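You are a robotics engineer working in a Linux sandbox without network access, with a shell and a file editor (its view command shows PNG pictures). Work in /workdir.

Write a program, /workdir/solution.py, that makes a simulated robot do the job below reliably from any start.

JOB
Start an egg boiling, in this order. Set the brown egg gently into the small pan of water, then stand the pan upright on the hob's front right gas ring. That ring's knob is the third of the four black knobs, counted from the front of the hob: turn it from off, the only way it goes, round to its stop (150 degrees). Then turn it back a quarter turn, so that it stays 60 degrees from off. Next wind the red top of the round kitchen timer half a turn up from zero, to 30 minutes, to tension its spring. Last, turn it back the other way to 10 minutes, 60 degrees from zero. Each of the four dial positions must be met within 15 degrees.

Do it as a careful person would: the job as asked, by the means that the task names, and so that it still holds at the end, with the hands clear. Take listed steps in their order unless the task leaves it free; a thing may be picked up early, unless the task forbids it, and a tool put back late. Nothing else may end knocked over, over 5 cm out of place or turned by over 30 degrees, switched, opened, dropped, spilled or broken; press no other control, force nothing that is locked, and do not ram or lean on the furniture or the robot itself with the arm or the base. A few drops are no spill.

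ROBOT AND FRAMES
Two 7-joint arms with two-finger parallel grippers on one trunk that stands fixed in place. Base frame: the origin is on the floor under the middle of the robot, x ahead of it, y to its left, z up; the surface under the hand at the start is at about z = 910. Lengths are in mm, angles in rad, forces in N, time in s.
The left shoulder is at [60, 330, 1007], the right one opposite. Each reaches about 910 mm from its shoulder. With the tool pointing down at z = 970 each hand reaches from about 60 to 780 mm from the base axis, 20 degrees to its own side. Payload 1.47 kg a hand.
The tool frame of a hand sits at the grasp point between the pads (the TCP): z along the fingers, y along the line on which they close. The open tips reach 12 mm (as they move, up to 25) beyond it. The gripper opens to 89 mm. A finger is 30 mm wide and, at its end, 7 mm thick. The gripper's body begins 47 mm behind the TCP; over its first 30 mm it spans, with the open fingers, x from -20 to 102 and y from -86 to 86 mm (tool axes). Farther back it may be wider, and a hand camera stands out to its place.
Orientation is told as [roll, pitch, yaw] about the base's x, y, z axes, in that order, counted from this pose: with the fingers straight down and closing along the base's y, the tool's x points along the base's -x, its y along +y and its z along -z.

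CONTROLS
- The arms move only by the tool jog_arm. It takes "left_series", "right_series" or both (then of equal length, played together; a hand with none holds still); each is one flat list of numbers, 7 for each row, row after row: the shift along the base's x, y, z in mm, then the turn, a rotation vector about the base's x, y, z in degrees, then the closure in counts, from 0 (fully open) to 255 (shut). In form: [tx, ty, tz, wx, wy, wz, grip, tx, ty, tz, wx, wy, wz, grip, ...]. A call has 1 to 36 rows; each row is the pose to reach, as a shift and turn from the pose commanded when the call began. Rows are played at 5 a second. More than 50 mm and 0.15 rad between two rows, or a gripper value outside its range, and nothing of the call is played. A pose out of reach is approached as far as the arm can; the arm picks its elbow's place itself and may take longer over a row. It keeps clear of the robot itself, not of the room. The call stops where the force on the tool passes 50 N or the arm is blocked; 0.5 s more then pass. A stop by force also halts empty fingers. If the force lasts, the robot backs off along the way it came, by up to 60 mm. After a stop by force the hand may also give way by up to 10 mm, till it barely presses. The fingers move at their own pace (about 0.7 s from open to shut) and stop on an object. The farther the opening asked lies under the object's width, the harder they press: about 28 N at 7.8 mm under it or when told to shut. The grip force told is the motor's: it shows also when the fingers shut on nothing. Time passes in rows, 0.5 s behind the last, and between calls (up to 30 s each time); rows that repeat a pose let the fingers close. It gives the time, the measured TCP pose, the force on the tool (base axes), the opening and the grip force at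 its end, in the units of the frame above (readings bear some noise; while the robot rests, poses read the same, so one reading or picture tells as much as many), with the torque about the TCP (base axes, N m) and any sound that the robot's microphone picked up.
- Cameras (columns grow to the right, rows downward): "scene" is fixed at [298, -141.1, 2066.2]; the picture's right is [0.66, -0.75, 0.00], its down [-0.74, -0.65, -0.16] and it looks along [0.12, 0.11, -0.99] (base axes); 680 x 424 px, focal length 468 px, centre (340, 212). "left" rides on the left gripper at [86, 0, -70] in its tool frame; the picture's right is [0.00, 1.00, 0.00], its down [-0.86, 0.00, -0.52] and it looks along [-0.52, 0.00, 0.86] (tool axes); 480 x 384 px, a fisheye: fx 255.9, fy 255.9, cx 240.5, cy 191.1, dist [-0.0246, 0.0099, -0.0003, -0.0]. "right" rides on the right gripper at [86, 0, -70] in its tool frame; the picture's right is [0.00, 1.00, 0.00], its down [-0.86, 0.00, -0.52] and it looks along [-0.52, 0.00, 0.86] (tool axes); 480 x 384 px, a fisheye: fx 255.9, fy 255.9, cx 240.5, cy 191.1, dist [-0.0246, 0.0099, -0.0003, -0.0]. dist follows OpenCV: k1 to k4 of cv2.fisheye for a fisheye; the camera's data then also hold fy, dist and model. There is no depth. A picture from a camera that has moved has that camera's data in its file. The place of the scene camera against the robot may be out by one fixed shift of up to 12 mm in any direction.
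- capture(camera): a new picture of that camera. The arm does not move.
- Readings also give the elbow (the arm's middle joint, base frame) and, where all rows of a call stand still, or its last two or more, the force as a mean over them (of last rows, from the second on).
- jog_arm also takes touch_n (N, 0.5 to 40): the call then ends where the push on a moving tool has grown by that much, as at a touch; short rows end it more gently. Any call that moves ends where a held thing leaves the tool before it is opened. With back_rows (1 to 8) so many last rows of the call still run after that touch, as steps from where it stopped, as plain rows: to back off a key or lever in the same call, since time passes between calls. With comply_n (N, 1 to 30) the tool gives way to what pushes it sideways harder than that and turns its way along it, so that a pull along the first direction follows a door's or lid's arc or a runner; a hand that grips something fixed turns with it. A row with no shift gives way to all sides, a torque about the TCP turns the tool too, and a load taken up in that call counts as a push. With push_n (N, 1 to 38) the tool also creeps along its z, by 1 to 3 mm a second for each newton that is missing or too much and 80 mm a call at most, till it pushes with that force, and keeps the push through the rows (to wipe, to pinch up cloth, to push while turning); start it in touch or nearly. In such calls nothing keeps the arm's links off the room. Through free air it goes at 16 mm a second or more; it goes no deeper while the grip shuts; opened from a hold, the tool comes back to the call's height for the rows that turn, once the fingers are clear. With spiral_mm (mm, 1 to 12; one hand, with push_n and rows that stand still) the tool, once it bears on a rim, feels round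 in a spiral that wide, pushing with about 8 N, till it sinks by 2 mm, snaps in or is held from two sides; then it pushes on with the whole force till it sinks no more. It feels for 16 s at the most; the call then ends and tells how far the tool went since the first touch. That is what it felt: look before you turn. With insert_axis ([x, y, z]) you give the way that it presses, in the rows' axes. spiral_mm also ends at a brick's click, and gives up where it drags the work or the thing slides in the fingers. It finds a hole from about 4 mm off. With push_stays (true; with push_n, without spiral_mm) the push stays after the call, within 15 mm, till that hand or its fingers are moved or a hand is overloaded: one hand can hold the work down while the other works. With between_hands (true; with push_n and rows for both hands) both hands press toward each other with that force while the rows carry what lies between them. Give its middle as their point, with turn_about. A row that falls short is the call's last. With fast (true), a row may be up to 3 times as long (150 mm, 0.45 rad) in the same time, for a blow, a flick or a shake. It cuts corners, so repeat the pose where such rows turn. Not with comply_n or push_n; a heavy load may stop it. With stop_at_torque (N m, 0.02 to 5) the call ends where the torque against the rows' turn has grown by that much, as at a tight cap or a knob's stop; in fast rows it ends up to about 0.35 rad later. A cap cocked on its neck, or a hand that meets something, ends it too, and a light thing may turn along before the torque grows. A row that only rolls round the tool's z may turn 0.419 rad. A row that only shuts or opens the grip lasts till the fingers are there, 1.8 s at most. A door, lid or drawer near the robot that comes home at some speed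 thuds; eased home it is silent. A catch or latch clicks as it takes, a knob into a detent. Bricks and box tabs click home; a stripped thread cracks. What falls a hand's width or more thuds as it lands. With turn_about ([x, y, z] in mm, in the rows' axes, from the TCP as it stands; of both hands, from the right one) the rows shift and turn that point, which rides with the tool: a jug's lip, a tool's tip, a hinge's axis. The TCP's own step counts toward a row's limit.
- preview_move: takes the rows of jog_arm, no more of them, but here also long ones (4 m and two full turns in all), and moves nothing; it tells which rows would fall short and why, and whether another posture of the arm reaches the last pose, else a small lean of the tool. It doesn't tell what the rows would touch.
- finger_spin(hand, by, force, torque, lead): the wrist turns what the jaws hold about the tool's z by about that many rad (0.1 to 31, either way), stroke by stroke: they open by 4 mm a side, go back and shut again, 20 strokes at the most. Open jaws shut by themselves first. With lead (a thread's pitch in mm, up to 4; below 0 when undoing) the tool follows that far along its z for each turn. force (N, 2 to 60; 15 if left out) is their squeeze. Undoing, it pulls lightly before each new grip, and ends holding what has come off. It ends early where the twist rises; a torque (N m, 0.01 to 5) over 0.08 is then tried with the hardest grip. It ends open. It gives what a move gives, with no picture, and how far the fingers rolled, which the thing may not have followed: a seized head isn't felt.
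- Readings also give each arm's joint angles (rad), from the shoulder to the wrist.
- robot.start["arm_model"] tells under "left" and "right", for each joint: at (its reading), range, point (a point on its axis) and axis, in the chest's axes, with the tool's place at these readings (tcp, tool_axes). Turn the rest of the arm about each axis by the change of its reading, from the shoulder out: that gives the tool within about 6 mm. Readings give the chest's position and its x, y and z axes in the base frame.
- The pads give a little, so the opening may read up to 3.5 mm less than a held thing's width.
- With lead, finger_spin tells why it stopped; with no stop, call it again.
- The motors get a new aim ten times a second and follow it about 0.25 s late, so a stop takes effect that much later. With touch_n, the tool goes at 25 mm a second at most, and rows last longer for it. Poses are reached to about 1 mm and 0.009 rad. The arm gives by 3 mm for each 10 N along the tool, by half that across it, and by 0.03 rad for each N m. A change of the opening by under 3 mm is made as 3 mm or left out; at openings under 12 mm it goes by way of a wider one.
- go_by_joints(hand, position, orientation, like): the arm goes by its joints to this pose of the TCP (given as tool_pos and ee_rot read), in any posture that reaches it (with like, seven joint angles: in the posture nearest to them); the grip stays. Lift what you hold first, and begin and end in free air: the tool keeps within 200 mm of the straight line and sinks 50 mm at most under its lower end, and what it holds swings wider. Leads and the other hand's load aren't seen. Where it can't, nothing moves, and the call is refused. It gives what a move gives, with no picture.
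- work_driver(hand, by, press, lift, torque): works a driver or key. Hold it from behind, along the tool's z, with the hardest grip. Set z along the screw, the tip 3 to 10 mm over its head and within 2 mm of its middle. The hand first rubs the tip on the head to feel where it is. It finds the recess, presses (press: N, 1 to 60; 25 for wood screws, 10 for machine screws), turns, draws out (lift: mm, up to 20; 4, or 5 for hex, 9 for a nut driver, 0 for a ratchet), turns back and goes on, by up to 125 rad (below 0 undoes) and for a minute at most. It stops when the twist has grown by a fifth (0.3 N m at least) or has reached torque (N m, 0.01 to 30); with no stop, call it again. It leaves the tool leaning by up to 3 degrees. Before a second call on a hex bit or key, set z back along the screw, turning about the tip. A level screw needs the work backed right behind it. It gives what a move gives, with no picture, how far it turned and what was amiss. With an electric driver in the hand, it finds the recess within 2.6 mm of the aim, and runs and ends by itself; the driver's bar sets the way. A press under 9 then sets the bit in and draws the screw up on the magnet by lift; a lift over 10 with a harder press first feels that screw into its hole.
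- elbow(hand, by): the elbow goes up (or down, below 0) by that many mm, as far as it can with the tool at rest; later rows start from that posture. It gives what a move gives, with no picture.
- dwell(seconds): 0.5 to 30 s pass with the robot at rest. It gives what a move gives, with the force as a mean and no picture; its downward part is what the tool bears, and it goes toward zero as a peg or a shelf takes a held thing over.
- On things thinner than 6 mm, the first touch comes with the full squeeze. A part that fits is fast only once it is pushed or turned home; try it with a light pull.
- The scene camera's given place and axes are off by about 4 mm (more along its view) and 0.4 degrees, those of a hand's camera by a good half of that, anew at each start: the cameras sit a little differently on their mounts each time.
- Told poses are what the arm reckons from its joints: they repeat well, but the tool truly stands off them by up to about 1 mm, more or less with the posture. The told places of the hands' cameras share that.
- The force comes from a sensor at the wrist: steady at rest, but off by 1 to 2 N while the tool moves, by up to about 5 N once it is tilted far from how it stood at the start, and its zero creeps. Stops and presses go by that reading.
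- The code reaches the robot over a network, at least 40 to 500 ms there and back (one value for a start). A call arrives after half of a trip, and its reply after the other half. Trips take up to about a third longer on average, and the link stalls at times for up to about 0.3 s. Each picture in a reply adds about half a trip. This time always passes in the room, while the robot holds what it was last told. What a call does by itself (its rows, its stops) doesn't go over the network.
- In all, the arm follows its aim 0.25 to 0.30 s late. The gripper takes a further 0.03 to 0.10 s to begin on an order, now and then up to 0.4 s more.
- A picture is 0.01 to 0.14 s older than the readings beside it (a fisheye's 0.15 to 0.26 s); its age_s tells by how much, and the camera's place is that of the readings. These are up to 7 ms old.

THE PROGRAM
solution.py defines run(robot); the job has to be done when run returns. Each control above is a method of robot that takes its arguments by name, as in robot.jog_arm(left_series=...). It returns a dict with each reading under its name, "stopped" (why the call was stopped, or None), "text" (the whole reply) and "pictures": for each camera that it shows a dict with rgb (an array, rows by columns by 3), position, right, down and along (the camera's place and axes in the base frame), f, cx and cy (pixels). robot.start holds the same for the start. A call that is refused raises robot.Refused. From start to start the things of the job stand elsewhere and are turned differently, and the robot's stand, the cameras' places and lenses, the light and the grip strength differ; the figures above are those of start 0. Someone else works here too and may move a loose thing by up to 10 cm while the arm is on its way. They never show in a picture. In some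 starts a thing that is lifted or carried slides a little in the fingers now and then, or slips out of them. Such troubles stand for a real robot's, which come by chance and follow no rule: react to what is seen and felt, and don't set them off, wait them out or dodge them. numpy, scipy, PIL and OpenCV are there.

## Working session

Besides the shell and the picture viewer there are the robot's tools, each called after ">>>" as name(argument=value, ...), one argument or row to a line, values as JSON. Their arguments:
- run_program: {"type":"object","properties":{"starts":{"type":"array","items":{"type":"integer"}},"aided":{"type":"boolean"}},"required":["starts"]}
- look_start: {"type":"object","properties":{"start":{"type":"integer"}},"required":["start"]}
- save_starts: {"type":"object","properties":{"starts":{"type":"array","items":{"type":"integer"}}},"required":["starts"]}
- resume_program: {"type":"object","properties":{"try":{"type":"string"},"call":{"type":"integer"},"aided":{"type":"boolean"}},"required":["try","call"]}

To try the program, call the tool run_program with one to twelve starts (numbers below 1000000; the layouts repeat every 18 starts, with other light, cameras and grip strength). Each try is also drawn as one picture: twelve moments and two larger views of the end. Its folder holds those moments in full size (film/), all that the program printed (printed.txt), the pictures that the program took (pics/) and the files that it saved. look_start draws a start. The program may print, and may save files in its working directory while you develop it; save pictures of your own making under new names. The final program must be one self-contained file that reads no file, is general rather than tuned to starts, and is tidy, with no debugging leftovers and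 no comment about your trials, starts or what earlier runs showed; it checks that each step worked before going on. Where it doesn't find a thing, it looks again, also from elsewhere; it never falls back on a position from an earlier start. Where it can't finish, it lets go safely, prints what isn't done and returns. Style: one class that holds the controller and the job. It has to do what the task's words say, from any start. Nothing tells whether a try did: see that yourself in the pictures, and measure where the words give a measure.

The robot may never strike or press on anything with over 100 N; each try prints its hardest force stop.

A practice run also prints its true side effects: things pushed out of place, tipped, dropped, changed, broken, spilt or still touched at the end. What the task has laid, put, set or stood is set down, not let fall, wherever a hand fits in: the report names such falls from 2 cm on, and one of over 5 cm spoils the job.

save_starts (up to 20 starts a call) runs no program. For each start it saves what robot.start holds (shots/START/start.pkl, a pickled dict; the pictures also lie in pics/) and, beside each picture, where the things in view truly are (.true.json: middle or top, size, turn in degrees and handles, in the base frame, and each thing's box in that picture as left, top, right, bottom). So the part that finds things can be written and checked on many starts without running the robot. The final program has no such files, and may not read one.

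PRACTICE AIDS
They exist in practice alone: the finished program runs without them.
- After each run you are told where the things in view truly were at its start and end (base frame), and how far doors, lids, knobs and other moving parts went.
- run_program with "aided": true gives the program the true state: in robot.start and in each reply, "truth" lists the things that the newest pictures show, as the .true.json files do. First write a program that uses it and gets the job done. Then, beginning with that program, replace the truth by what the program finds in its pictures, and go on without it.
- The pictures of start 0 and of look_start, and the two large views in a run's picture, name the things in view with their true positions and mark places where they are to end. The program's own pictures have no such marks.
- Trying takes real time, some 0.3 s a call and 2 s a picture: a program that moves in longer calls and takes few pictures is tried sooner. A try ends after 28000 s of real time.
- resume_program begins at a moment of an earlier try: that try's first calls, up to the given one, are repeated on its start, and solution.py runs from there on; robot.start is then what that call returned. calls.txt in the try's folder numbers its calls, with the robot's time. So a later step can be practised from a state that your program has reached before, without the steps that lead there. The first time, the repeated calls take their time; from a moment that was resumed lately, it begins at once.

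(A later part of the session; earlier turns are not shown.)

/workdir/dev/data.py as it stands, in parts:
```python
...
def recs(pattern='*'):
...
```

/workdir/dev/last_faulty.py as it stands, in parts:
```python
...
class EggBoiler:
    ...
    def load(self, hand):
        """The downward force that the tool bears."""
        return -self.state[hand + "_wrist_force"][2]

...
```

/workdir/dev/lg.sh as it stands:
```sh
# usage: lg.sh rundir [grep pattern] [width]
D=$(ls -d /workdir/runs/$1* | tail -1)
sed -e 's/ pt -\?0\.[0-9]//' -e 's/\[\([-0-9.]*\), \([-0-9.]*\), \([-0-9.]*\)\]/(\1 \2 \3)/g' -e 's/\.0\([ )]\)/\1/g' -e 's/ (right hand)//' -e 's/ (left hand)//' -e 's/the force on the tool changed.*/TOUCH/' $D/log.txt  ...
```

```bash
cd /workdir && python3 - <<'E'
import glob,re
for d in sorted(glob.glob('runs/0*')):
    try: L=open(d+'/log.txt').read().split('\n')
    except Exception: continue
    T=[(float(l.split()[0]),l) for l in L if re.match(r'\s*\d+\.\d [lr] ',l)]
    k=[t for t,l in T if 'turn_knob' in l]; w=[t for t,l in T if 'twist<turn_timer' in l]
    if k: print(d,'knob',k,'timer',w,'end',T[-1][0],'gas->end %.0f'%(T[-1][0]-k[0]), 'wound->end %.0f'%(T[-1][0]-w[0]) if w else '')
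E
sh dev/lg.sh 020_start40 '' 170 | awk '/grip_knob/{f=1} f' | grep -v SEE
```

```text
runs/015_start14 knob [128.5, 131.6, 135.3] timer [168.9, 186.1, 204.8, 220.3] end 229.9 gas->end 101 wound->end 61
runs/016_start18 knob [105.3, 108.5, 112.2] timer [149.6, 171.4] end 179.9 gas->end 75 wound->end 30
runs/016_start19 knob [127.3, 131.0, 134.7] timer [176.4, 193.3] end 207.3 gas->end 80 wound->end 31
runs/016_start21 knob [108.8, 111.7, 115.3] timer [161.1, 181.0] end 192.1 gas->end 83 wound->end 31
runs/018_start22 knob [147.7, 152.1, 156.2] timer [199.6, 220.7] end 232.6 gas->end 85 wound->end 33
runs/018_start23 knob [115.4, 119.6, 123.6] timer [159.8, 178.3, 195.9, 211.5] end 220.7 gas->end 105 wound->end 61
runs/018_start25 knob [124.7, 129.1, 133.3] timer [181.4, 200.5] end 216.1 gas->end 91 wound->end 35
runs/018_start27 knob [125.9, 129.2, 133.3] timer [183.5, 202.7] end 215.0 gas->end 89 wound->end 32
runs/018_start28 knob [149.3, 153.5, 157.5] timer [202.8, 225.4, 245.2] end 255.5 gas->end 106 wound->end 53
runs/018_start42 knob [115.3, 119.2, 123.0] timer [160.2, 182.2] end 190.0 gas->end 75 wound->end 30
runs/019_start29 knob [112.3, 115.2, 119.1] timer [157.2, 175.1] end 189.3 gas->end 77 wound->end 32
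runs/019_start30 knob [154.8, 157.9, 162.0] timer [213.4, 233.8] end 245.3 gas->end 90 wound->end 32
runs/019_start33 knob [135.4, 140.3, 144.8] timer [200.4, 223.8] end 236.8 gas->end 101 wound->end 36
runs/019_start34 knob [125.8, 130.3, 134.5] timer [176.5, 195.8] end 211.6 gas->end 86 wound->end 35
runs/019_start35 knob [110.5, 115.1, 119.2] timer [162.9, 187.9] end 196.9 gas->end 86 wound->end 34
runs/020_start30 knob [130.3, 134.2, 138.3] timer [188.4, 208.7] end 220.4 gas->end 90 wound->end 32
runs/020_start40 knob [151.9, 155.0, 159.1] timer [203.2, 226.8] end 238.6 gas->end 87 wound->end 35
runs/020_start43 knob [179.4, 183.4, 187.9] timer [238.3, 258.9] end 275.3 gas->end 96 wound->end 37
runs/021_start27 knob [140.8, 145.5, 149.6] timer [208.1, 244.7] end 256.5 gas->end 116 wound->end 48
runs/021_start33 knob [174.5, 177.7, 182.3] timer [240.7, 263.9] end 276.8 gas->end 102 wound->end 36
 134.6 l go<travel<grip_knob n19 p (596.6 112.2 1031.3) y 24.9 F (-0.2 0.2 -0.2) M (-0.03 -0.02 -0.01) w 51.8/52 gf 0 {'fast': False} 
 LOOK 17 grip_knob<set_gas
 138 l go<travel<grip_knob n11 p (595.2 112.1 1031.3) y 115 F (-0.4 -0.1 -0.2) M (0.01 -0.05 0) w 51.8/52 gf 0 {'fast': True} 
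 140.9 l go<travel<grip_knob n11 p (596 111.7 1030.5) y 204.9 F (-0.1 0.4 -0.2) M (-0.06 -0.02 0) w 51.8/52 gf 0 {'fast': True} 
 LOOK 18 grip_knob<set_gas
 142.6 l go<grip_knob<set_gas n3 p (599.6 112.3 981) y 204.8 F (-0.4 -0.1 -0.3) M (0 -0.06 0) w 51.8/52 gf 0 {'fast': False} 
 145 l feel_down<grip_knob<set_gas n8 p (599.8 112.2 944.7) y 204.9 F (-0.3 -0.2 0.1) M (0.02 -0.04 0) w 51.8/52 gf 0 {'touch_n': 4} 
 146.8 l hold<fingers<grip_knob n3 p (600.2 111.7 945) y 204.8 F (1.2 -2.4 0.9) M (0.2 0.21 0.04) w 31.4/25 gf 22 
 LOOK 19 read_knob<set_gas
 151.9 l twist<turn_knob<set_gas n20 p (599.6 111.3 945) y 68.3 F (-1.9 -1.8 -0.1) M (-0.16 -0.45 0.05) w 31.4/25 gf 22 {'stop_at_torque': 0.6} ['heard: click']
 155 l twist<turn_knob<set_gas n18 p (599.6 111.6 944.9) y 52.8 F (1.4 -1.7 0) M (0.1 0.12 -0.11) w 30.7/25 gf 22 {'stop_at_torque': 0.15} stopped in row 12: the torque g
 LOOK 20 read_knob<set_gas
 159.1 l twist<turn_knob<set_gas n15 p (599.5 111.4 944.9) y 141.7 F (-0.2 -0.3 0) M (0.02 -0.06 -0.08) w 30.7/25 gf 16 {'stop_at_torque': 0.6} ['heard: click']
 LOOK 21 read_knob<set_gas
 161.2 l hold<fingers<let_go n3 p (599.6 111.5 944.9) y 141.6 F (-0.1 0 0) M (0 -0.01 0) w 51.5/52 gf 0 
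 163.6 l go<rise<let_go n8 p (599.6 111 1047.5) y 141.6 F (-0.4 0.3 0) M (-0.04 -0.06 0) w 51.5/52 gf 0 {'fast': False} 
 LOOK 22 set_gas
 165.9 l go<travel<park n6 p (469.3 111.3 1058.1) y 141.6 F (-0.5 -0.2 -0.2) M (0.01 -0.07 0) w 51.5/52 gf 0 {'fast': False} 
 169.8 l go<travel<park n16 p (330.3 520.4 1170.4) y 59.7 F (-0.4 0.1 0.2) M (-0.02 -0.06 0) w 51.5/52 gf 0 {'fast': False} 
 171.2 l go<travel<park n3 p (300.1 519.8 1170.1) y 60.2 F (-0.2 0 -0.1) M (-0.01 -0.03 0) w 51.5/52 gf 0 {'fast': False} 
 175.2 r go<travel<survey_counter n16 p (339.7 -149.6 1220.2) y 0.1 F (-0.2 0.2 -0.1) M (-0.03 -0.02 0) w 89.0/89 gf 0 {'fast': True} 
 LOOK 23 survey_counter<search_timer<set_timer
 179 r go<travel<view_scale n12 p (532.3 -50.2 1003.7) y -31.9 pt -14.6 F (-0.2 0.4 0) M (-0.05 -0.04 0) w 89.0/89 gf 0 {'fast': False} 
 LOOK 24 view_scale<find_marks<read_scale
 181.8 r go<travel<view_scale n8 p (546.4 -22.8 1003.8) y -97.3 pt -15.3 F (-0.1 0.2 0) M (-0.02 -0.01 0) w 89.0/89 gf 0 {'fast': True} 
 LOOK 25 view_scale<find_marks<read_scale
 186.8 r go<travel<sight_timer n19 p (545.8 -27 1014.5) y -267.2 F (0 0.2 -0.2) M (-0.02 -0.01 0) w 80.0/80 gf 0 {'fast': True} 
 LOOK 26 sight_timer<centre_over_timer<turn_timer
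 191.7 r go<travel<sight_timer n18 p (546 -26.5 1014.2) y -97.3 F (-0.1 0.3 -0.2) M (-0.05 -0.02 0) w 80.0/80 gf 0 {'fast': True} 
 LOOK 27 sight_timer<centre_over_timer<turn_timer
 193.2 r go<turn_timer<f n2 p (549.6 -29.3 1003) y -97.4 F (0.3 0 -0.1) M (0 0.04 0.01) w 80.0/80 gf 0 {'fast': False} 
 195.1 r feel_down<turn_timer<f n6 p (549.2 -29.2 977.5) y -97.4 F (0 0.1 -0.2) M (-0.01 0 0.01) w 80.0/80 gf 0 {'touch_n': 4} 
 196.7 r hold<fingers<turn_timer n3 p (549.2 -29.3 978) y -97.4 F (0.6 0.3 -0.2) M (-0.01 -0.01 0.02) w 61.4/0 gf 28 
 198.3 r hold<turn_timer<f n4 p (550 -29.1 977.8) y -97.4 F (-9.4 -2.4 24.5) M (-0.1 0.54 -0.05) w 61.4/0 gf 28 {'push_n': 23.97} 
 199.4 r turn_timer<f<set_timer n2 p (549.9 -29.1 977.6) y -97.4 F (-1.1 0.9 21.9) M (-0.05 0.33 -0.04) w 61.4/0 gf 28 {'push_n': 23.97} 
 203.2 r twist<turn_timer<f n15 p (549.8 -29.9 976.7) y -276.9 F (-0.2 0.9 23.4) M (-0.06 0.22 0.11) w 61.4/0 gf 28 {'push_n': 23.97} 
 204.6 r hold<turn_timer<f n3 p (548.2 -30 976.6) y -277.2 F (2.2 0.6 3.4) M (0.01 -0.3 -0.02) w 61.1/0 gf 28 {'push_n': 2} 
 206.6 r hold<fingers<turn_timer n3 p (548.1 -30.1 976.6) y -277.2 F (0.1 0.3 -0.1) M (-0.05 0.02 -0.01) w 79.7/80 gf 0 
 208 r go<rise<turn_timer n3 p (546.9 -30.4 1011.8) y -277.3 F (0.1 0 -0.3) M (-0.02 0.01 -0.01) w 79.7/80 gf 0 {'fast': False} 
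 212.4 r go<travel<view_scale n18 p (551 -24.4 1004.5) y -115 pt -14.9 F (-0.2 0.1 -0.2) M (-0.03 -0.03 0.01) w 89.0/89 gf 0 {'fast': True} 
 LOOK 28 view_scale<find_marks<read_scale
 214.7 r go<travel<sight_timer n5 p (549.2 -30.2 1013.6) y -142.8 F (0 0.2 -0.3) M (-0.02 -0.01 0) w 79.7/80 gf 0 {'fast': True} 
 LOOK 29 sight_timer<centre_over_timer<turn_timer
 216.2 r go<turn_timer<f n2 p (547.3 -27.7 1003.5) y -142.7 F (0.2 0.3 -0.2) M (-0.03 0.04 0.01) w 79.7/80 gf 0 {'fast': False} 
 218.2 r feel_down<turn_timer<f n6 p (547.7 -28.2 976.9) y -142.7 F (0 0.1 -0.1) M (-0.01 0 0.01) w 79.7/80 gf 0 {'touch_n': 4} 
 220 r hold<fingers<turn_timer n3 p (547.8 -28.1 977.4) y -142.7 F (-0.3 0.1 -0.3) M (0 0 0.02) w 62.1/0 gf 28 
 221.6 r hold<turn_timer<f n4 p (548.2 -28 977.3) y -142.7 F (-7.8 -1.8 23.4) M (-0.16 0.02 0.03) w 62.1/0 gf 28 {'push_n': 23.715} 
 222.8 r turn_timer<f<set_timer n2 p (548.2 -28.1 977.3) y -142.7 F (-2.7 0 21.6) M (-0.17 -0.08 0.11) w 62.1/0 gf 28 {'push_n': 23.715} 
 224 r turn_timer<f<set_timer n2 p (548.1 -28.1 977.2) y -142.7 F (-0.2 0.5 22.8) M (0.13 0.17 -0.07) w 62.1/0 gf 28 {'push_n': 23.715} 
 226.8 r twist<turn_timer<f n10 p (547.4 -28.1 976.8) y -25.3 F (-2.9 -1.7 22.9) M (-0.22 0.08 -0.11) w 62.1/0 gf 28 {'push_n': 23.715} 
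 228.2 r hold<turn_timer<f n3 p (545.7 -28.7 977.1) y -25.2 F (1.8 0.8 2.9) M (0.13 -0.2 -0.05) w 62.1/0 gf 28 {'push_n': 2} 
 229.8 r hold<fingers<turn_timer n3 p (544.3 -28.9 973.8) y -25.2 F (0 0.2 -0.2) M (-0.02 0 0) w 80.0/80 gf 0 
 231.2 r go<rise<turn_timer n3 p (544.4 -28.7 1014.1) y -25.1 F (-0.1 0.2 -0.4) M (-0.03 -0.01 -0.01) w 80.0/80 gf 0 {'fast': False} 
 234.2 r go<travel<view_scale n11 p (549.6 -25.3 1004.2) y -116.2 pt -15 F (-0.2 0.2 -0.1) M (-0.03 -0.03 0.01) w 89.0/89 gf 0 {'fast': True} 
 LOOK 30 view_scale<find_marks<read_scale
 238.6 r go<travel<park n16 p (299.6 -330.4 1169.7) y -45 F (-0.1 0.2 -0.2) M (-0.04 -0.02 -0.01) w 89.0/89 gf 0 {'fast': False} 
```

```bash
cd /workdir && cat > solution.py <<'E'
def run(robot):
    for k in range(16):
        r = robot.dwell(seconds=10)
        heard = [l for l in r['text'].split('\n') if 'heard' in l]
        p = robot.capture(camera='scene')
        print(r['clock'], heard, [(t.get('centre'), t['yaw'], t.get('tilt')) for t in p.get('truth', []) or [] if t['name'] in ('egg',) and 'centre' in t])
E
```

```text
(no output)
```

>>> resume_program(
  try="021_start33",
  call=92,
  aided=true,
)

```text
start 33: the program ran to its end; ended at 385 s after 32 calls; force stops 0; side effects: hen egg does not stay where it was left; picture: runs/030_start33/film.png
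truly, at the start (base frame, mm): egg middle [356.0, -119.0, 929.0], turned -139.0 degrees; milk pan top [624.0, -252.0, 915.0], turned -178.0 degrees; milk pan middle [549.0, -251.0, 959.0], turned -178.0 degrees; front right gas ring top [480.0, 280.0, 953.0], turned -90.0 degrees; front right hob knob middle [550.0, 112.0, 929.0], turned to 0.0 degrees (shut 0.0, open 150.0); dial middle [432.0, -31.0, 958.0], turned to 0.0 degrees (shut 0.0, open 355.0); cork middle [370.0, -320.0, 928.0], turned -90.0 degrees; kitchen timer middle [432.0, -31.0, 927.0], turned 86.0 degrees; front left hob knob middle [410.0, 112.0, 929.0], turned to 0.0 degrees (shut 0.0, open 150.0); back left hob knob middle [480.0, 112.0, 929.0], turned to 0.0 degrees (shut 0.0, open 150.0)
truly, at the end (base frame, mm): egg middle [468.0, 281.0, 977.0], turned -106.0 degrees; milk pan top [482.0, 281.0, 958.0], turned -145.0 degrees; milk pan middle [418.0, 242.0, 1002.0], turned -145.0 degrees; front right gas ring top [480.0, 280.0, 953.0], turned -90.0 degrees; front right hob knob middle [550.0, 112.0, 929.0], turned to 60.8 degrees (shut 0.0, open 150.0); dial middle [432.0, -31.0, 958.0], turned to 0.0 degrees (shut 0.0, open 355.0); kitchen timer middle [432.0, -31.0, 927.0], turned 86.0 degrees; cork middle [370.0, -320.0, 928.0], turned -90.0 degrees; left pan support middle [600.0, 525.0, 935.0], turned -90.0 degrees; front left hob knob middle [410.0, 112.0, 929.0], turned to 0.0 degrees (shut 0.0, open 150.0); back left hob knob middle [480.0, 112.0, 929.0], turned to 0.0 degrees (shut 0.0, open 150.0); oven temperature dial middle [290.0, 265.0, 819.0], turned to 0.0 degrees (shut 0.0, open 250.0); right pan support middle [600.0, 280.0, 935.0], turned -90.0 degrees
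truly, parts that move: front right hob knob turns from 0 (shut) to 150 (open) degrees: 0 at the start, 0 to 148.8 on the way, 60.8 at the end; dial turns from 0 (shut) to 355 (open) degrees: 0 at the start, 0 to 0 on the way, 0 at the end; front left hob knob turns from 0 (shut) to 150 (open) degrees: 0 at the start, 0 to 0 on the way, 0 at the end; back left hob knob turns from 0 (shut) to 150 (open) degrees: 0 at the start, 0 to 0 on the way, 0 at the end; back right hob knob turns from 0 (shut) to 150 (open) degrees: 0 at the start, 0 to 0 on the way, 0 at the end; oven temperature dial turns from 0 (shut) to 250 (open) degrees: 0 at the start, 0 to 0 on the way, 0 at the end
211.0 [] [([473.0, 281.0, 977.0], -106.0, 98)]
222.6 [] [([473.0, 281.0, 977.0], -106.0, 98)]
234.1 [] [([473.0, 281.0, 977.0], -106.0, 98)]
245.7 [] [([473.0, 281.0, 977.0], -106.0, 98)]
257.1 [] [([473.0, 281.0, 977.0], -106.0, 98)]
268.6 [] [([473.0, 281.0, 977.0], -106.0, 98)]
280.2 [] [([473.0, 281.0, 977.0], -106.0, 98)]
291.7 [] [([472.0, 281.0, 977.0], -106.0, 98)]
303.2 [] [([472.0, 281.0, 978.0], -105.0, 95)]
314.7 [] [([471.0, 281.0, 977.0], -106.0, 98)]
326.2 [] [([471.0, 281.0, 978.0], -105.0, 95)]
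337.7 [] [([470.0, 281.0, 977.0], -106.0, 98)]
349.1 [] [([470.0, 281.0, 978.0], -105.0, 95)]
360.7 [] [([469.0, 281.0, 977.0], -106.0, 98)]
372.2 [] [([469.0, 281.0, 978.0], -105.0, 95)]
383.8 [] [([468.0, 281.0, 977.0], -106.0, 98)]
```

```bash
cd /workdir && python3 - <<'E'
import json,glob,numpy as np,re
for d in ['021_start27','018_start23','018_start28','015_start14','021_start33']:
    L=open('runs/'+d+'/log.txt').read().split('\n'); t=0; on=None; out=[]
    R={r['n']:r for r in json.load(open('runs/'+d+'/recs.json'))}
    for l in L:
        if re.match(r'\s*\d+\.\d [lr] ',l):
            t=float(l.split()[0])
            if 'turn_knob' in l and on is None: on=t
        elif 'LOOK' in l and on:
            e=R[int(l.split()[1])]['truth'].get('egg')
            if e: out.append((round(t-on),*[int(v) for v in e['centre']],int(e['yaw']),e['tilt']))
    print(d,out[:1],out[-4:])
for s in sorted(glob.glob('shots/*'),key=lambda p:int(p.split('/')[-1])):
    T={}
    for f in glob.glob(s+'/**/*.true.json',recursive=True):
        j=json.load(open(f)); j=j if isinstance(j,list) else j.get('things',j.get('truth',[]))
        for t in j: T[t['name']+('_top' if 'top' in t else '')]=t
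    if int(s.split('/')[-1])<18 and 'dial' in T:
        c=np.array(T['dial']['centre']); print(s,c,'dist R %.0f'%np.linalg.norm(c[:2]-(60,-330)), 'roll',T.get('kitchen roll',{}).get('centre'),'pan',T.get('milk pan_top',{}).get('top'),T.get('milk pan',{}).get('yaw'))
E
```

```text
021_start27 [(5, 521, 283, 977, -33, 102)] [(80, 521, 283, 977, -33, 102), (86, 521, 283, 977, -33, 102), (93, 521, 283, 977, -33, 102), (112, 520, 282, 977, -33, 102)]
018_start23 [(4, 483, 232, 978, 180, 94)] [(71, 483, 232, 978, 180, 94), (87, 483, 232, 978, 180, 94), (88, 483, 232, 978, 180, 94), (102, 483, 232, 978, 180, 94)]
018_start28 [(4, 527, 276, 977, -11, 102)] [(64, 527, 276, 977, -11, 102), (84, 527, 276, 977, -11, 102), (86, 527, 276, 977, -11, 102), (102, 527, 276, 977, -11, 102)]
015_start14 [(3, 539, 274, 977, 70, 98)] [(67, 539, 274, 977, 70, 98), (82, 539, 274, 977, 70, 98), (84, 539, 274, 977, 70, 98), (98, 539, 274, 977, 70, 98)]
021_start33 [(3, 473, 281, 977, -106, 98)] [(53, 473, 281, 977, -106, 98), (75, 473, 281, 977, -106, 98), (77, 473, 281, 977, -106, 98), (98, 473, 281, 977, -106, 98)]
shots/0 [436.  51. 958.] dist R 535 roll None pan [527.0, -193.0, 915.0] -58.0
shots/1 [ 603. -104.  958.] dist R 588 roll None pan [548.0, -279.0, 915.0] 6.0
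shots/3 [366. -75. 958.] dist R 398 roll [750.0, -33.0, 1042.0] pan [563.0, -244.0, 915.0] -83.0
shots/4 [550. -30. 958.] dist R 575 roll None pan [543.0, -237.0, 915.0] -7.0
shots/5 [ 610. -148.  958.] dist R 579 roll None pan [540.0, -280.0, 915.0] -90.0
shots/6 [367. -96. 958.] dist R 386 roll None pan [676.0, -263.0, 915.0] -176.0
shots/7 [590. -98. 958.] dist R 579 roll None pan [590.0, -230.0, 915.0] -90.0
shots/8 [432. -61. 958.] dist R 459 roll [750.0, 17.0, 1042.0] pan [540.0, -180.0, 915.0] -90.0
shots/9 [411. -67. 958.] dist R 439 roll None pan [643.0, -250.0, 915.0] -116.0
shots/10 [ 608. -107.  958.] dist R 592 roll None pan [592.0, -258.0, 915.0] -23.0
shots/11 [510. -32. 958.] dist R 540 roll None pan [540.0, -230.0, 915.0] -90.0
shots/12 [394. -31. 958.] dist R 448 roll None pan [566.0, -216.0, 915.0] -80.0
shots/13 [ 462. -150.  958.] dist R 440 roll None pan [549.0, -303.0, 915.0] -10.0
shots/14 [649. -82. 958.] dist R 639 roll None pan [581.0, -253.0, 915.0] 7.0
shots/15 [432. -31. 958.] dist R 477 roll [750.0, -33.0, 1042.0] pan [624.0, -252.0, 915.0] -178.0
shots/16 [ 406. -124.  958.] dist R 403 roll None pan [590.0, -280.0, 915.0] -90.0
shots/17 [ 430. -237.  958.] dist R 382 roll None pan [564.0, -196.0, 915.0] -89.0
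```

```bash
cd /workdir && sh dev/lg.sh 021_start29 '' 210 | grep -v "SEE egg_grasp" | sed -n '8,75p'
```

```text
 SEE find_bystanders [[369.6, -323.4, 14.0, 950.0], [744.0, -35.0, 50.0, 1210.0], [744.0, -35.0, 85.0, 924.0]] dbg None
 SEE find_timer [511.1, -32.5] dbg None
 SEE find_pan [[542.6, -232.6], -92.0] dbg 0.68
 SEE find_egg [[304.8, -224.6], 78.6] dbg [[22.6, 28.2], 0.03, 0.19]
 11.5 r go<travel<look_into_pan n19 p (503.2 -240 1090.5) y -168.4 pt 30.1 F (-0.5 -0.3 -0.3) M (0.03 -0.09 0.01) w 88.8/89 gf 0 {'fast': True} 
 LOOK 3 look_into_pan<egg_into_pan egg (306 -225 929) pan (540 -230 915) -90 0 knob 0 tim (510 -32 958) -78 0.0
 SEE find_pan [[540.6, -227.5], -89.0] dbg 0.77
 SEE find_egg None dbg None
 14.6 r go<travel<pick_egg n9 p (304.6 -225.4 1048.1) y -100.1 F (-0.3 0 0.1) M (0 -0.04 -0.01) w 62.8/63 gf 0 {'fast': True} 
 LOOK 4 pick_egg<egg_into_pan egg (306 -225 929) pan (540 -230 915) -90 0 knob 0 tim (510 -32 958) -78 0.0
 SEE find_egg [[304.3, -219.8], 80.6] dbg [[22.9, 25.8], 0.02, 0.16]
 SEE find_timer None dbg None
 16.3 r go<pick_egg<egg_into_pan n2 p (304.3 -219.7 1036) y -100.2 F (-0.6 0.2 0.3) M (-0.02 -0.09 0) w 62.8/63 gf 0 {'fast': False} 
 20.7 r feel_down<pick_egg<egg_into_pan n19 p (304.7 -218.9 940.7) y -100.2 F (-0.3 0.2 0.2) M (-0.03 -0.06 0) w 62.8/63 gf 0 {'touch_n': 4} 
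 LOOK 5 pick_egg<egg_into_pan egg (306 -225 929) pan (540 -230 915) -90 0 knob 0 tim (510 -32 958) -78 0.0
 SEE find_egg [[304.8, -219.2], 96.1] dbg [[21.8, 22.8], 0.03, 0.12]
 23.1 r hold<fingers<pick_egg n3 p (304.7 -218.9 940.8) y -100.2 F (-0.2 0.2 0.5) M (-0.03 -0.04 0) w 42.4/37 gf 17 
 24.6 r go<carry<carry_egg n4 p (304.6 -219.7 959.6) y -100.2 F (-0.4 0.1 -0.3) M (-0.02 -0.07 -0.01) w 42.4/37 gf 17 {'fast': False} 
#### FAULT carry_low 1
 26.3 r hold<fingers<hook n3 p (304.6 -219.7 959.6) y -100.2 F (-0.7 0.1 0.2) M (-0.02 -0.08 -0.01) w 69.6/70 gf 0 ['heard: crash']
 27.9 r hold<fingers<hook n3 p (305 -218.3 971) y -100.1 F (-8.3 -1.4 23) M (-0.04 0.59 0.01) w 38.9/37 gf 6 
 29.5 r go<carry<carry_low n3 p (304.1 -217.2 968.9) y -99.6 F (-2.9 0.8 5.3) M (0.02 0.12 -0.02) w 51.6/37 gf 4 {'fast': False} stopped in row 3: the force on the tool passed its limit at 50 N (the readings ar
 31.9 r go<carry<carry_low n3 p (310 -216.9 966.6) y -99.6 F (-0.1 0.5 3.1) M (-0.02 -0.01 -0.01) w 34.0/37 gf 1 {'fast': False} stopped in row 3: the held thing left the tool; the commanded pose is now the mea
 33.3 r hold<fingers<let_go n3 p (309.8 -217.5 966.7) y -99.5 F (-0.8 0.6 3.6) M (-0.04 -0.02 -0.01) w 54.0/52 gf 1 
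 35.4 r go<rise<let_go n7 p (309.1 -217.7 1049.8) y -99.5 F (-0.3 0.1 0.3) M (-0.01 -0.05 -0.02) w 52.4/52 gf 0 {'fast': False} 
 37.9 r go<travel<look_into_pan n9 p (502.3 -235.8 1090.2) y -168 pt 30 F (-0.6 0.2 -0.1) M (-0.03 -0.08 -0.04) w 88.8/89 gf 0 {'fast': True} 
 LOOK 6 look_into_pan<egg_into_pan egg (5895 -1728 -60010) pan (540 -230 915) -90 0 knob 0 tim (510 -32 958) -78 0.0
 SEE find_pan [[540.6, -227.5], -89.0] dbg 0.77
 SEE find_egg None dbg None
 42.9 r go<travel<survey_counter n19 p (339.4 -150 1220) y -0.1 F (-0.5 -0.1 0) M (0.02 -0.08 -0.01) w 88.8/89 gf 0 {'fast': True} 
 LOOK 7 survey_counter<egg_into_pan egg (5895 -1728 -60010) pan (540 -230 915) -90 0 knob 0 tim (510 -32 958) -78 0.0
 SEE find_bystanders [[370.4, -324.3, 14.0, 950.0], [744.0, -38.0, 50.0, 1210.0], [744.0, -38.0, 85.0, 924.0]] dbg None
 SEE find_timer [512.5, -33.6] dbg None
 SEE find_pan [[543.2, -234.2], -92.0] dbg 0.64
 SEE find_egg [[295.2, -227.1], 80.7] dbg [[21.7, 29.0], 0.05, 0.16]
 48.2 r go<travel<look_into_pan n19 p (504.1 -241.8 1090) y -168.7 pt 30 F (-0.3 0.4 0.1) M (-0.06 -0.03 -0.04) w 88.8/89 gf 0 {'fast': True} 
 LOOK 8 look_into_pan<egg_into_pan egg (5895 -1728 -60010) pan (540 -230 915) -90 0 knob 0 tim (510 -32 958) -78 0.0
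 SEE find_pan [[540.1, -227.0], -89.0] dbg 0.78
 SEE find_egg None dbg None
 51.3 r go<travel<pick_egg n9 p (295 -226.9 1048.1) y -100.1 F (-0.3 0.5 0.3) M (-0.08 -0.06 -0.02) w 62.8/63 gf 0 {'fast': True} 
 LOOK 9 pick_egg<egg_into_pan egg (5895 -1728 -60010) pan (540 -230 915) -90 0 knob 0 tim (510 -32 958) -78 0.0
 SEE find_egg [[292.7, -222.3], 77.6] dbg [[21.7, 25.7], 0.04, 0.06]
 SEE find_timer None dbg None
 52.6 r go<pick_egg<egg_into_pan n2 p (292.9 -222.2 1036.4) y -100.2 F (-0.3 0.1 0.3) M (-0.01 -0.06 -0.01) w 62.8/63 gf 0 {'fast': False} 
 57.3 r feel_down<pick_egg<egg_into_pan n20 p (292.8 -222.5 940.2) y -99.8 F (-0.4 0.3 0.3) M (-0.03 -0.06 -0.01) w 62.8/63 gf 0 {'touch_n': 4} 
 LOOK 10 pick_egg<egg_into_pan egg (5895 -1728 -60010) pan (540 -230 915) -90 0 knob 0 tim (510 -32 958) -78 0.0
 SEE find_egg [[293.5, -220.3], 149.0] dbg [[21.8, 22.4], 0.07, 0.06]
 59.7 r hold<fingers<pick_egg n3 p (293.1 -222.2 941) y -99.8 F (-1 -0.1 3) M (-0.04 -0.06 -0.01) w 42.0/37 gf 16 
 61.2 r go<carry<carry_egg n4 p (292.6 -222.5 958.2) y -99.8 F (-0.4 0.4 -0.5) M (-0.05 -0.06 -0.01) w 42.0/37 gf 17 {'fast': False} 
 65.2 r carry_low<carry_egg<egg_into_pan n17 p (540 -226.9 1030.2) y -100.3 F (-0.2 0.3 -0.2) M (-0.04 -0.04 -0.01) w 42.0/37 gf 17 
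 LOOK 11 find_pan_past_egg<carry_egg<egg_into_pan egg (5895 -1728 -60010) pan (540 -230 915) -90 0 knob 0 tim (510 -32 958) -78 0.0
 SEE find_pan [[538.5, -229.3], -87.0] dbg 0.53
 69.3 r feel_down<carry_egg<egg_into_pan n14 p (540.1 -226.9 965.1) y -100.2 F (-0.3 0.5 -0.1) M (-0.06 -0.06 -0.01) w 42.0/37 gf 16 {'touch_n': 4} 
 72 r feel_down<set_down<let_go n11 p (539.8 -226.9 945.9) y -100.2 F (-0.2 0.6 0.3) M (-0.05 -0.07 -0.01) w 42.0/37 gf 17 {'touch_n': 2} stopped in row 10: TOUCH
 73.1 r feel_down<set_down<let_go n3 p (539.8 -226.9 945.9) y -100.2 F (-0.4 0.1 0.5) M (0.01 -0.07 -0.01) w 42.0/37 gf 16 {'touch_n': 2} stopped in row 2: TOUCH
 74.5 r hold<fingers<let_go n3 p (539.8 -226.9 946) y -100.2 F (-0.5 0.1 0.6) M (-0.01 -0.08 -0.01) w 53.5/54 gf 0 
 76.8 r go<rise<let_go n8 p (539.7 -226.9 1048.3) y -100.2 F (-0.4 0.4 0.1) M (-0.05 -0.05 -0.02) w 53.5/54 gf 0 {'fast': False} 
 78.7 r go<travel<look_into_pan n6 p (409.5 -227.2 1057.4) y -100.2 F (-0.2 0.4 -0.1) M (-0.05 -0.04 -0.01) w 88.3/89 gf 0 {'fast': False} 
 81.2 r go<travel<look_into_pan n9 p (369.9 -237.5 1089.9) y -168.1 pt 30.2 F (-0.1 0.5 0.1) M (-0.07 -0.01 -0.05) w 88.3/89 gf 0 {'fast': True} 
 83 r go<travel<look_into_pan n6 p (500.1 -237.5 1090.1) y -168 pt 30.1 F (-0.3 0.3 0.1) M (-0.05 -0.03 -0.03) w 88.3/89 gf 0 {'fast': False} 
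 LOOK 12 look_into_pan<egg_into_pan egg (5895 -1728 -60010) pan (540 -230 915) -90 0 knob 0 tim (510 -32 958) -78 0.0
 SEE find_pan [[540.5, -227.2], -89.0] dbg 0.79
 SEE find_egg [[536.1, -223.1], 84.8] dbg [[21.0, 28.9], 0.03, 0.25]
 88.1 r go<travel<survey_counter n19 p (339.5 -149.8 1220.3) y -0.2 F (0 0 0.1) M (0.01 -0.02 -0.02) w 88.3/89 gf 0 {'fast': True} 
 LOOK 13 survey_counter<pan_onto_ring egg (5895 -1728 -60010) pan (540 -230 915) -90 0 knob 0 tim (510 -32 958) -78 0.0
 SEE find_bystanders [[369.8, -323.7, 14.0, 950.0], [544.5, -230.0, 14.0, 950.0], [747.0, -35.0, 50.0, 1210.0], [747.0, -35.0, 85.0, 924.0]] dbg None
 SEE find_timer [512.3, -33.2] dbg None
 89.5 r go<travel<over_handle n2 p (329.3 -149.6 1220.1) y -0.3 F (-0.1 0.2 0.4) M (-0.03 -0.03 -0.02) w 51.6/52 gf 0 {'fast': False} 
```

```bash
cd /workdir && sh dev/lg.sh 019_start30 'pick_pan|carry_pan|let_go|pan_in' 210 | head -24; echo; sh dev/lg.sh 020_start43 'pick_pan|carry_pan|let_go|pan_in' 210 | head -30
```

```text
 41.6 r hold<fingers<let_go n3 p (566.9 -215.7 946.1) y -34.9 F (0 0.1 0.2) M (-0.01 0 0) w 57.7/58 gf 0 
 44 r go<rise<let_go n8 p (566.3 -215.7 1048.1) y -34.9 F (-0.2 -0.1 -0.2) M (0.02 -0.02 0) w 57.7/58 gf 0 {'fast': False} 
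 LOOK 8 over_handle<pick_pan<pan_onto_ring
 57 r go<over_handle<pick_pan n2 p (585.3 -317.8 1039.6) y -80 pt 30 F (-0.1 -0.3 -0.2) M (0.05 -0.02 0) w 51.6/52 gf 0 {'fast': False} 
 60.2 r feel_down<pick_pan<pan_onto_ring n12 p (585.2 -318 979.8) y -80.1 pt 30 F (0.2 -0.5 -0.1) M (0.08 0.02 0.01) w 51.6/52 gf 0 {'touch_n': 4} 
 LOOK 9 pick_pan<pan_onto_ring
 63.6 r feel_down<set_down<pick_pan n9 p (585.9 -317.7 962) y -80.1 pt 29.6 F (0.1 0.3 1.4) M (-0.12 -0.03 0.03) w 51.6/52 gf 0 {'touch_n': 2.5} stopped in row 9: TOUCH
 65.1 r feel_down<set_down<pick_pan n2 p (585.6 -317.9 960.3) y -80.2 pt 29.3 F (-0.5 1.3 1.4) M (-0.16 -0.07 -0.01) w 51.6/52 gf 0 {'touch_n': 2.5} stopped in row 2: TOUCH
 66.9 r hold<fingers<pick_pan n3 p (585.6 -318.2 960) y -80.3 pt 29.4 F (0.2 -1.8 0.2) M (-0.31 -0.1 -0.01) w 24.4/0 gf 28 
 68.8 r go<carry<carry_pan n5 p (586.2 -318.2 975.6) y -80.1 pt 29.8 F (0.1 -0.3 -7.6) M (-0.56 -0.11 0.01) w 24.4/0 gf 28 {'fast': False} 
 LOOK 10 pan_in_hand<carry_pan<pan_onto_ring
 71.4 r go<carry<carry_pan n8 p (585 -318.2 1047.5) y -80.5 pt 29.8 F (0.3 -0.4 -0.6) M (0.08 0.05 0.03) w 0.0/0 gf 17 {'fast': False} stopped in row 8: the held thing left the tool; the commanded pose is now t
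 73.2 r hold<fingers<let_go n3 p (585 -318 1047.8) y -80.4 pt 29.8 F (0 -0.2 -0.5) M (0.06 0 0.01) w 51.9/52 gf 0 
 74.3 r go<rise<let_go n2 p (584.9 -318.2 1055) y -80.4 pt 29.8 F (-0.1 -0.4 -0.1) M (0.05 -0.02 0) w 51.9/52 gf 0 {'fast': False} 
 LOOK 12 over_handle<pick_pan<pan_onto_ring
 90.4 r go<over_handle<pick_pan n2 p (595.3 -320.2 1040.5) y -77 pt 30.2 F (-0.3 -0.1 -0.5) M (0.04 -0.04 -0.02) w 51.9/52 gf 0 {'fast': False} 
 93.8 r feel_down<pick_pan<pan_onto_ring n13 p (594.7 -320.2 979.6) y -77 pt 30.2 F (-0.1 -0.4 -0.2) M (0.07 -0.02 0) w 51.9/52 gf 0 {'touch_n': 4} 
 LOOK 13 pick_pan<pan_onto_ring
 97 r feel_down<set_down<pick_pan n9 p (595.2 -320.5 963.2) y -77 pt 29.9 F (-0.6 -0.1 0.9) M (-0.04 -0.05 -0.03) w 51.9/52 gf 0 {'touch_n': 2.5} stopped in row 9: TOUCH
 98.5 r feel_down<set_down<pick_pan n3 p (595.4 -320 961.7) y -77 pt 29.6 F (-0.9 1.2 1.1) M (-0.13 -0.09 -0.03) w 51.9/52 gf 0 {'touch_n': 2.5} stopped in row 3: TOUCH
 100.4 r hold<fingers<pick_pan n3 p (594.8 -320.4 962.2) y -77 pt 30 F (-0.5 -0.1 0) M (-0.18 -0.05 0) w 24.4/0 gf 28 
 103.1 r go<carry<carry_pan n5 p (594.7 -320.2 977.6) y -76.9 pt 30.1 F (-0.1 -0.4 -7.6) M (-0.53 -0.17 -0.01) w 24.4/0 gf 28 {'fast': False} 
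 LOOK 14 pan_in_hand<carry_pan<pan_onto_ring
 106 r go<carry<carry_pan n8 p (594.6 -320.3 1052.3) y -76.8 pt 30.1 F (0.1 -0.7 -7.8) M (-0.48 -0.15 0) w 24.4/0 gf 28 {'fast': False} 

 42.1 r feel_down<set_down<let_go n11 p (590.8 -232.5 945.2) y -49.9 F (0.4 0 0.4) M (0 0.02 0.01) w 46.4/43 gf 19 {'touch_n': 2} stopped in row 11: TOUCH
 43.5 r feel_down<set_down<let_go n3 p (590.8 -232.5 945.2) y -49.9 F (0.2 -0.3 0.4) M (0.03 0.01 0.01) w 46.4/43 gf 19 {'touch_n': 2} stopped in row 3: TOUCH
 45.6 r hold<fingers<let_go n3 p (590.9 -232.5 945.2) y -49.9 F (0.2 -0.2 0.2) M (0.03 0.04 0.01) w 58.9/58 gf 0 
 48.1 r go<rise<let_go n8 p (590.5 -232.3 1047.7) y -49.9 F (0.2 -0.3 -0.2) M (0.04 0.03 0) w 58.9/58 gf 0 {'fast': False} 
 LOOK 9 over_handle<pick_pan<pan_onto_ring
 71.2 r go<over_handle<pick_pan n2 p (589.1 -336.4 1040.1) y -90.1 pt 30.1 F (0.6 2.1 -1.6) M (-0.15 0.07 0.05) w 51.6/52 gf 0 {'fast': False} 
 74.7 r feel_down<pick_pan<pan_onto_ring n13 p (588.7 -336.1 979.3) y -90.1 pt 30.2 F (0.5 2 -1.3) M (-0.16 0.06 0.04) w 51.6/52 gf 0 {'touch_n': 4} 
 LOOK 10 pick_pan<pan_onto_ring
 78.6 r feel_down<set_down<pick_pan n9 p (589.1 -336.2 962.3) y -90 pt 29.6 F (1.3 2.9 -0.6) M (-0.27 0.12 0.11) w 51.6/52 gf 0 {'touch_n': 2.5} stopped in row 9: TOUCH
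 80.1 r feel_down<set_down<pick_pan n2 p (589.1 -337.2 960.7) y -90 pt 29.5 F (0.4 3 -0.1) M (-0.32 0.06 0.04) w 51.6/52 gf 0 {'touch_n': 2.5} stopped in row 2: TOUCH
 82.1 r hold<fingers<pick_pan n3 p (589.1 -336.6 961.7) y -90.1 pt 29.6 F (1.3 2.8 0.9) M (-0.26 0.04 0.02) w 24.3/0 gf 24 
 84.5 r go<carry<carry_pan n5 p (588.8 -336.1 974.6) y -90.1 pt 29.8 F (0.6 2.6 -2) M (-0.16 0.11 0.07) w 24.8/0 gf 24 {'fast': False} 
 LOOK 11 pan_in_hand<carry_pan<pan_onto_ring
 86.5 r feel_down<set_down<let_go n8 p (588.7 -336.2 974.6) y -90.1 pt 29.7 F (0.2 2.9 -1.1) M (-0.13 0.19 -0.03) w 24.8/0 gf 24 {'touch_n': 4} stopped in row 2: TOUCH
 88.2 r hold<fingers<let_go n3 p (588.7 -336.2 974.6) y -90.2 pt 29.7 F (0.5 2.2 -1.9) M (-0.13 0.07 0.04) w 52.4/52 gf 0 
 90.6 r go<rise<let_go n7 p (588.5 -336.8 1059.6) y -90.1 pt 29.7 F (0.7 2.2 -1.9) M (-0.14 0.09 0.06) w 52.4/52 gf 0 {'fast': False} 
 LOOK 14 over_handle<pick_pan<pan_onto_ring
 108.4 r go<over_handle<pick_pan n2 p (587.8 -337.6 1041.2) y -90.1 pt 29.6 F (0.4 2 -1.7) M (-0.13 0.05 0.03) w 52.4/52 gf 0 {'fast': False} 
 112 r feel_down<pick_pan<pan_onto_ring n13 p (587.5 -338 979.1) y -90.2 pt 29.7 F (0.4 2.1 -1.4) M (-0.16 0.06 0.03) w 52.4/52 gf 0 {'touch_n': 4} 
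 LOOK 15 pick_pan<pan_onto_ring
 115.7 r feel_down<set_down<pick_pan n9 p (588.4 -338.1 961.9) y -90.1 pt 29.3 F (0.1 3.4 -0.3) M (-0.34 0.04 0.01) w 52.4/52 gf 0 {'touch_n': 2.5} stopped in row 9: TOUCH
 117.2 r feel_down<set_down<pick_pan n2 p (587.8 -338.8 961.3) y -90.1 pt 28.9 F (0 2.4 0.1) M (-0.31 0.03 -0.01) w 52.4/52 gf 0 {'touch_n': 2.5} stopped in row 2: TOUCH
 119.1 r hold<fingers<pick_pan n3 p (588.1 -338.6 961.8) y -90.4 pt 29.4 F (-0.4 1 1.2) M (-0.36 0.11 0.01) w 24.3/0 gf 24 
 121.7 r go<carry<carry_pan n5 p (588.1 -338.6 973.7) y -90.3 pt 29.7 F (0.4 2.6 -8.2) M (-0.82 0.05 0.04) w 24.3/0 gf 24 {'fast': False} 
 LOOK 16 pan_in_hand<carry_pan<pan_onto_ring
 127.2 r carry_low<carry_pan<pan_onto_ring n10 p (444.3 -292.7 992.4) y -90.4 pt 30.1 F (0.4 2.5 -9.3) M (-0.84 0.06 0.04) w 24.3/0 gf 24 
 LOOK 17 pan_in_hand<carry_pan<pan_onto_ring
 135.2 r carry_low<carry_pan<pan_onto_ring n31 p (444.4 212.1 1020.7) y -145.3 pt 30 F (0.9 0.6 -9.1) M (-0.46 0.46 -0.11) w 24.3/0 gf 24 
 LOOK 18 pan_in_hand<carry_pan<pan_onto_ring
 137.9 r go<carry<carry_pan n2 p (448.8 218.8 1022.6) y -145.2 pt 30.1 F (0.3 1 -9.2) M (-0.43 0.47 -0.05) w 24.3/0 gf 24 {'fast': False} 
```

```bash
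cd /workdir && grep -n "" runs/021_start29/calls.txt | sed -n '10,18p' | tr '\n' ' '; cat > solution.py <<'E'
def run(robot):
    def jog(dz, width, n=4):
        g = 255 * (1 - width / 88.9)
        r = robot.jog_arm(right_series=[v for k in range(1, n + 1) for v in (0, 0, dz * k / n, 0, 0, 0, g)])
        print(dz, width, r['right_tool_pos'], r['right_gripper_width'], r['right_wrist_force'], [l for l in r['text'].split('\n') if 'heard' in l])
        return r
    def egg():
        p = robot.capture(camera='right')
        print([(t['name'], t.get('centre'), t.get('tilt')) for t in p.get('truth', []) if t['name'] in ('egg', 'milk pan') and 'centre' in t])
    if robot.start['right_tool_pos'][2] > 1000:
        jog(7, 0); jog(0, 60); jog(0, 60); jog(60, 60); egg()
    else:
        for h in (5, 8, 11, 14):
            jog(h, 37); egg(); jog(0, 56); egg(); jog(-h, 56); jog(0, 37)
        jog(0, 56); jog(80, 56)
E
```

```text
10:10 16.3 s jog_arm 11:11 20.7 s jog_arm 12:12 20.8 s capture 13:13 23.1 s jog_arm 14:14 24.6 s jog_arm 15:15 26.3 s jog_arm 16:16 27.9 s jog_arm 17:17 29.5 s jog_arm 18:18 31.9 s jog_arm 
```

>>> resume_program(
  try="021_start33",
  call=62,
  aided=true,
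)

```text
start 33: the program ran to its end; ended at 140 s after 5 calls; force stops 0; side effects: milk pan was let fall 2 cm into its place; picture: runs/031_start33/film.png
truly, at the start (base frame, mm): egg middle [356.0, -119.0, 929.0], turned -139.0 degrees; milk pan top [624.0, -252.0, 915.0], turned -178.0 degrees; milk pan middle [549.0, -251.0, 959.0], turned -178.0 degrees; front right gas ring top [480.0, 280.0, 953.0], turned -90.0 degrees; front right hob knob middle [550.0, 112.0, 929.0], turned to 0.0 degrees (shut 0.0, open 150.0); dial middle [432.0, -31.0, 958.0], turned to 0.0 degrees (shut 0.0, open 355.0); cork middle [370.0, -320.0, 928.0], turned -90.0 degrees; kitchen timer middle [432.0, -31.0, 927.0], turned 86.0 degrees; front left hob knob middle [410.0, 112.0, 929.0], turned to 0.0 degrees (shut 0.0, open 150.0); back left hob knob middle [480.0, 112.0, 929.0], turned to 0.0 degrees (shut 0.0, open 150.0)
truly, at the end (base frame, mm): egg middle [459.0, 254.0, 978.0], turned -120.0 degrees; milk pan top [478.0, 278.0, 958.0], turned -143.0 degrees; milk pan middle [416.0, 236.0, 1002.0], turned -143.0 degrees; front right gas ring top [480.0, 280.0, 953.0], turned -90.0 degrees; front right hob knob middle [550.0, 112.0, 929.0], turned to 0.0 degrees (shut 0.0, open 150.0); dial middle [432.0, -31.0, 958.0], turned to 0.0 degrees (shut 0.0, open 355.0); front left hob knob middle [410.0, 112.0, 929.0], turned to 0.0 degrees (shut 0.0, open 150.0); back left hob knob middle [480.0, 112.0, 929.0], turned to 0.0 degrees (shut 0.0, open 150.0); right pan support middle [600.0, 280.0, 935.0], turned -90.0 degrees; oven temperature dial middle [290.0, 265.0, 819.0], turned to 0.0 degrees (shut 0.0, open 250.0); back right hob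 knob middle [620.0, 112.0, 929.0], turned to 0.0 degrees (shut 0.0, open 150.0); kitchen timer middle [432.0, -31.0, 927.0], turned 86.0 degrees; left pan support middle [600.0, 525.0, 935.0], turned -90.0 degrees; kitchen roll middle [750.0, -33.0, 1042.0], turned -90.0 degrees
truly, parts that move: front right hob knob turns from 0 (shut) to 150 (open) degrees: 0 at the start, 0 to 0 on the way, 0 at the end; dial turns from 0 (shut) to 355 (open) degrees: 0 at the start, 0 to 0 on the way, 0 at the end; front left hob knob turns from 0 (shut) to 150 (open) degrees: 0 at the start, 0 to 0 on the way, 0 at the end; back left hob knob turns from 0 (shut) to 150 (open) degrees: 0 at the start, 0 to 0 on the way, 0 at the end; oven function dial turns from 0 (shut) to 160 (open) degrees: 45 at the start, 45 to 45 on the way, 45 at the end; oven temperature dial turns from 0 (shut) to 250 (open) degrees: 0 at the start, 0 to 0 on the way, 0 at the end; back right hob knob turns from 0 (shut) to 150 (open) degrees: 0 at the start, 0 to 0 on the way, 0 at the end
7 0 [394.6, 222.2, 1033.0] 24.3 [-0.8, -0.1, -7.8] []
0 60 [394.8, 222.4, 1032.2] 60.0 [-0.8, 0.1, -0.6] []
0 60 [394.8, 222.4, 1032.2] 60.0 [-0.8, 0.0, -0.5] []
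60 60 [394.3, 222.2, 1092.3] 60.0 [-0.5, 0.0, -0.4] []
[('egg', [459.0, 254.0, 978.0], 92), ('milk pan', [416.0, 236.0, 1002.0], 0)]
```

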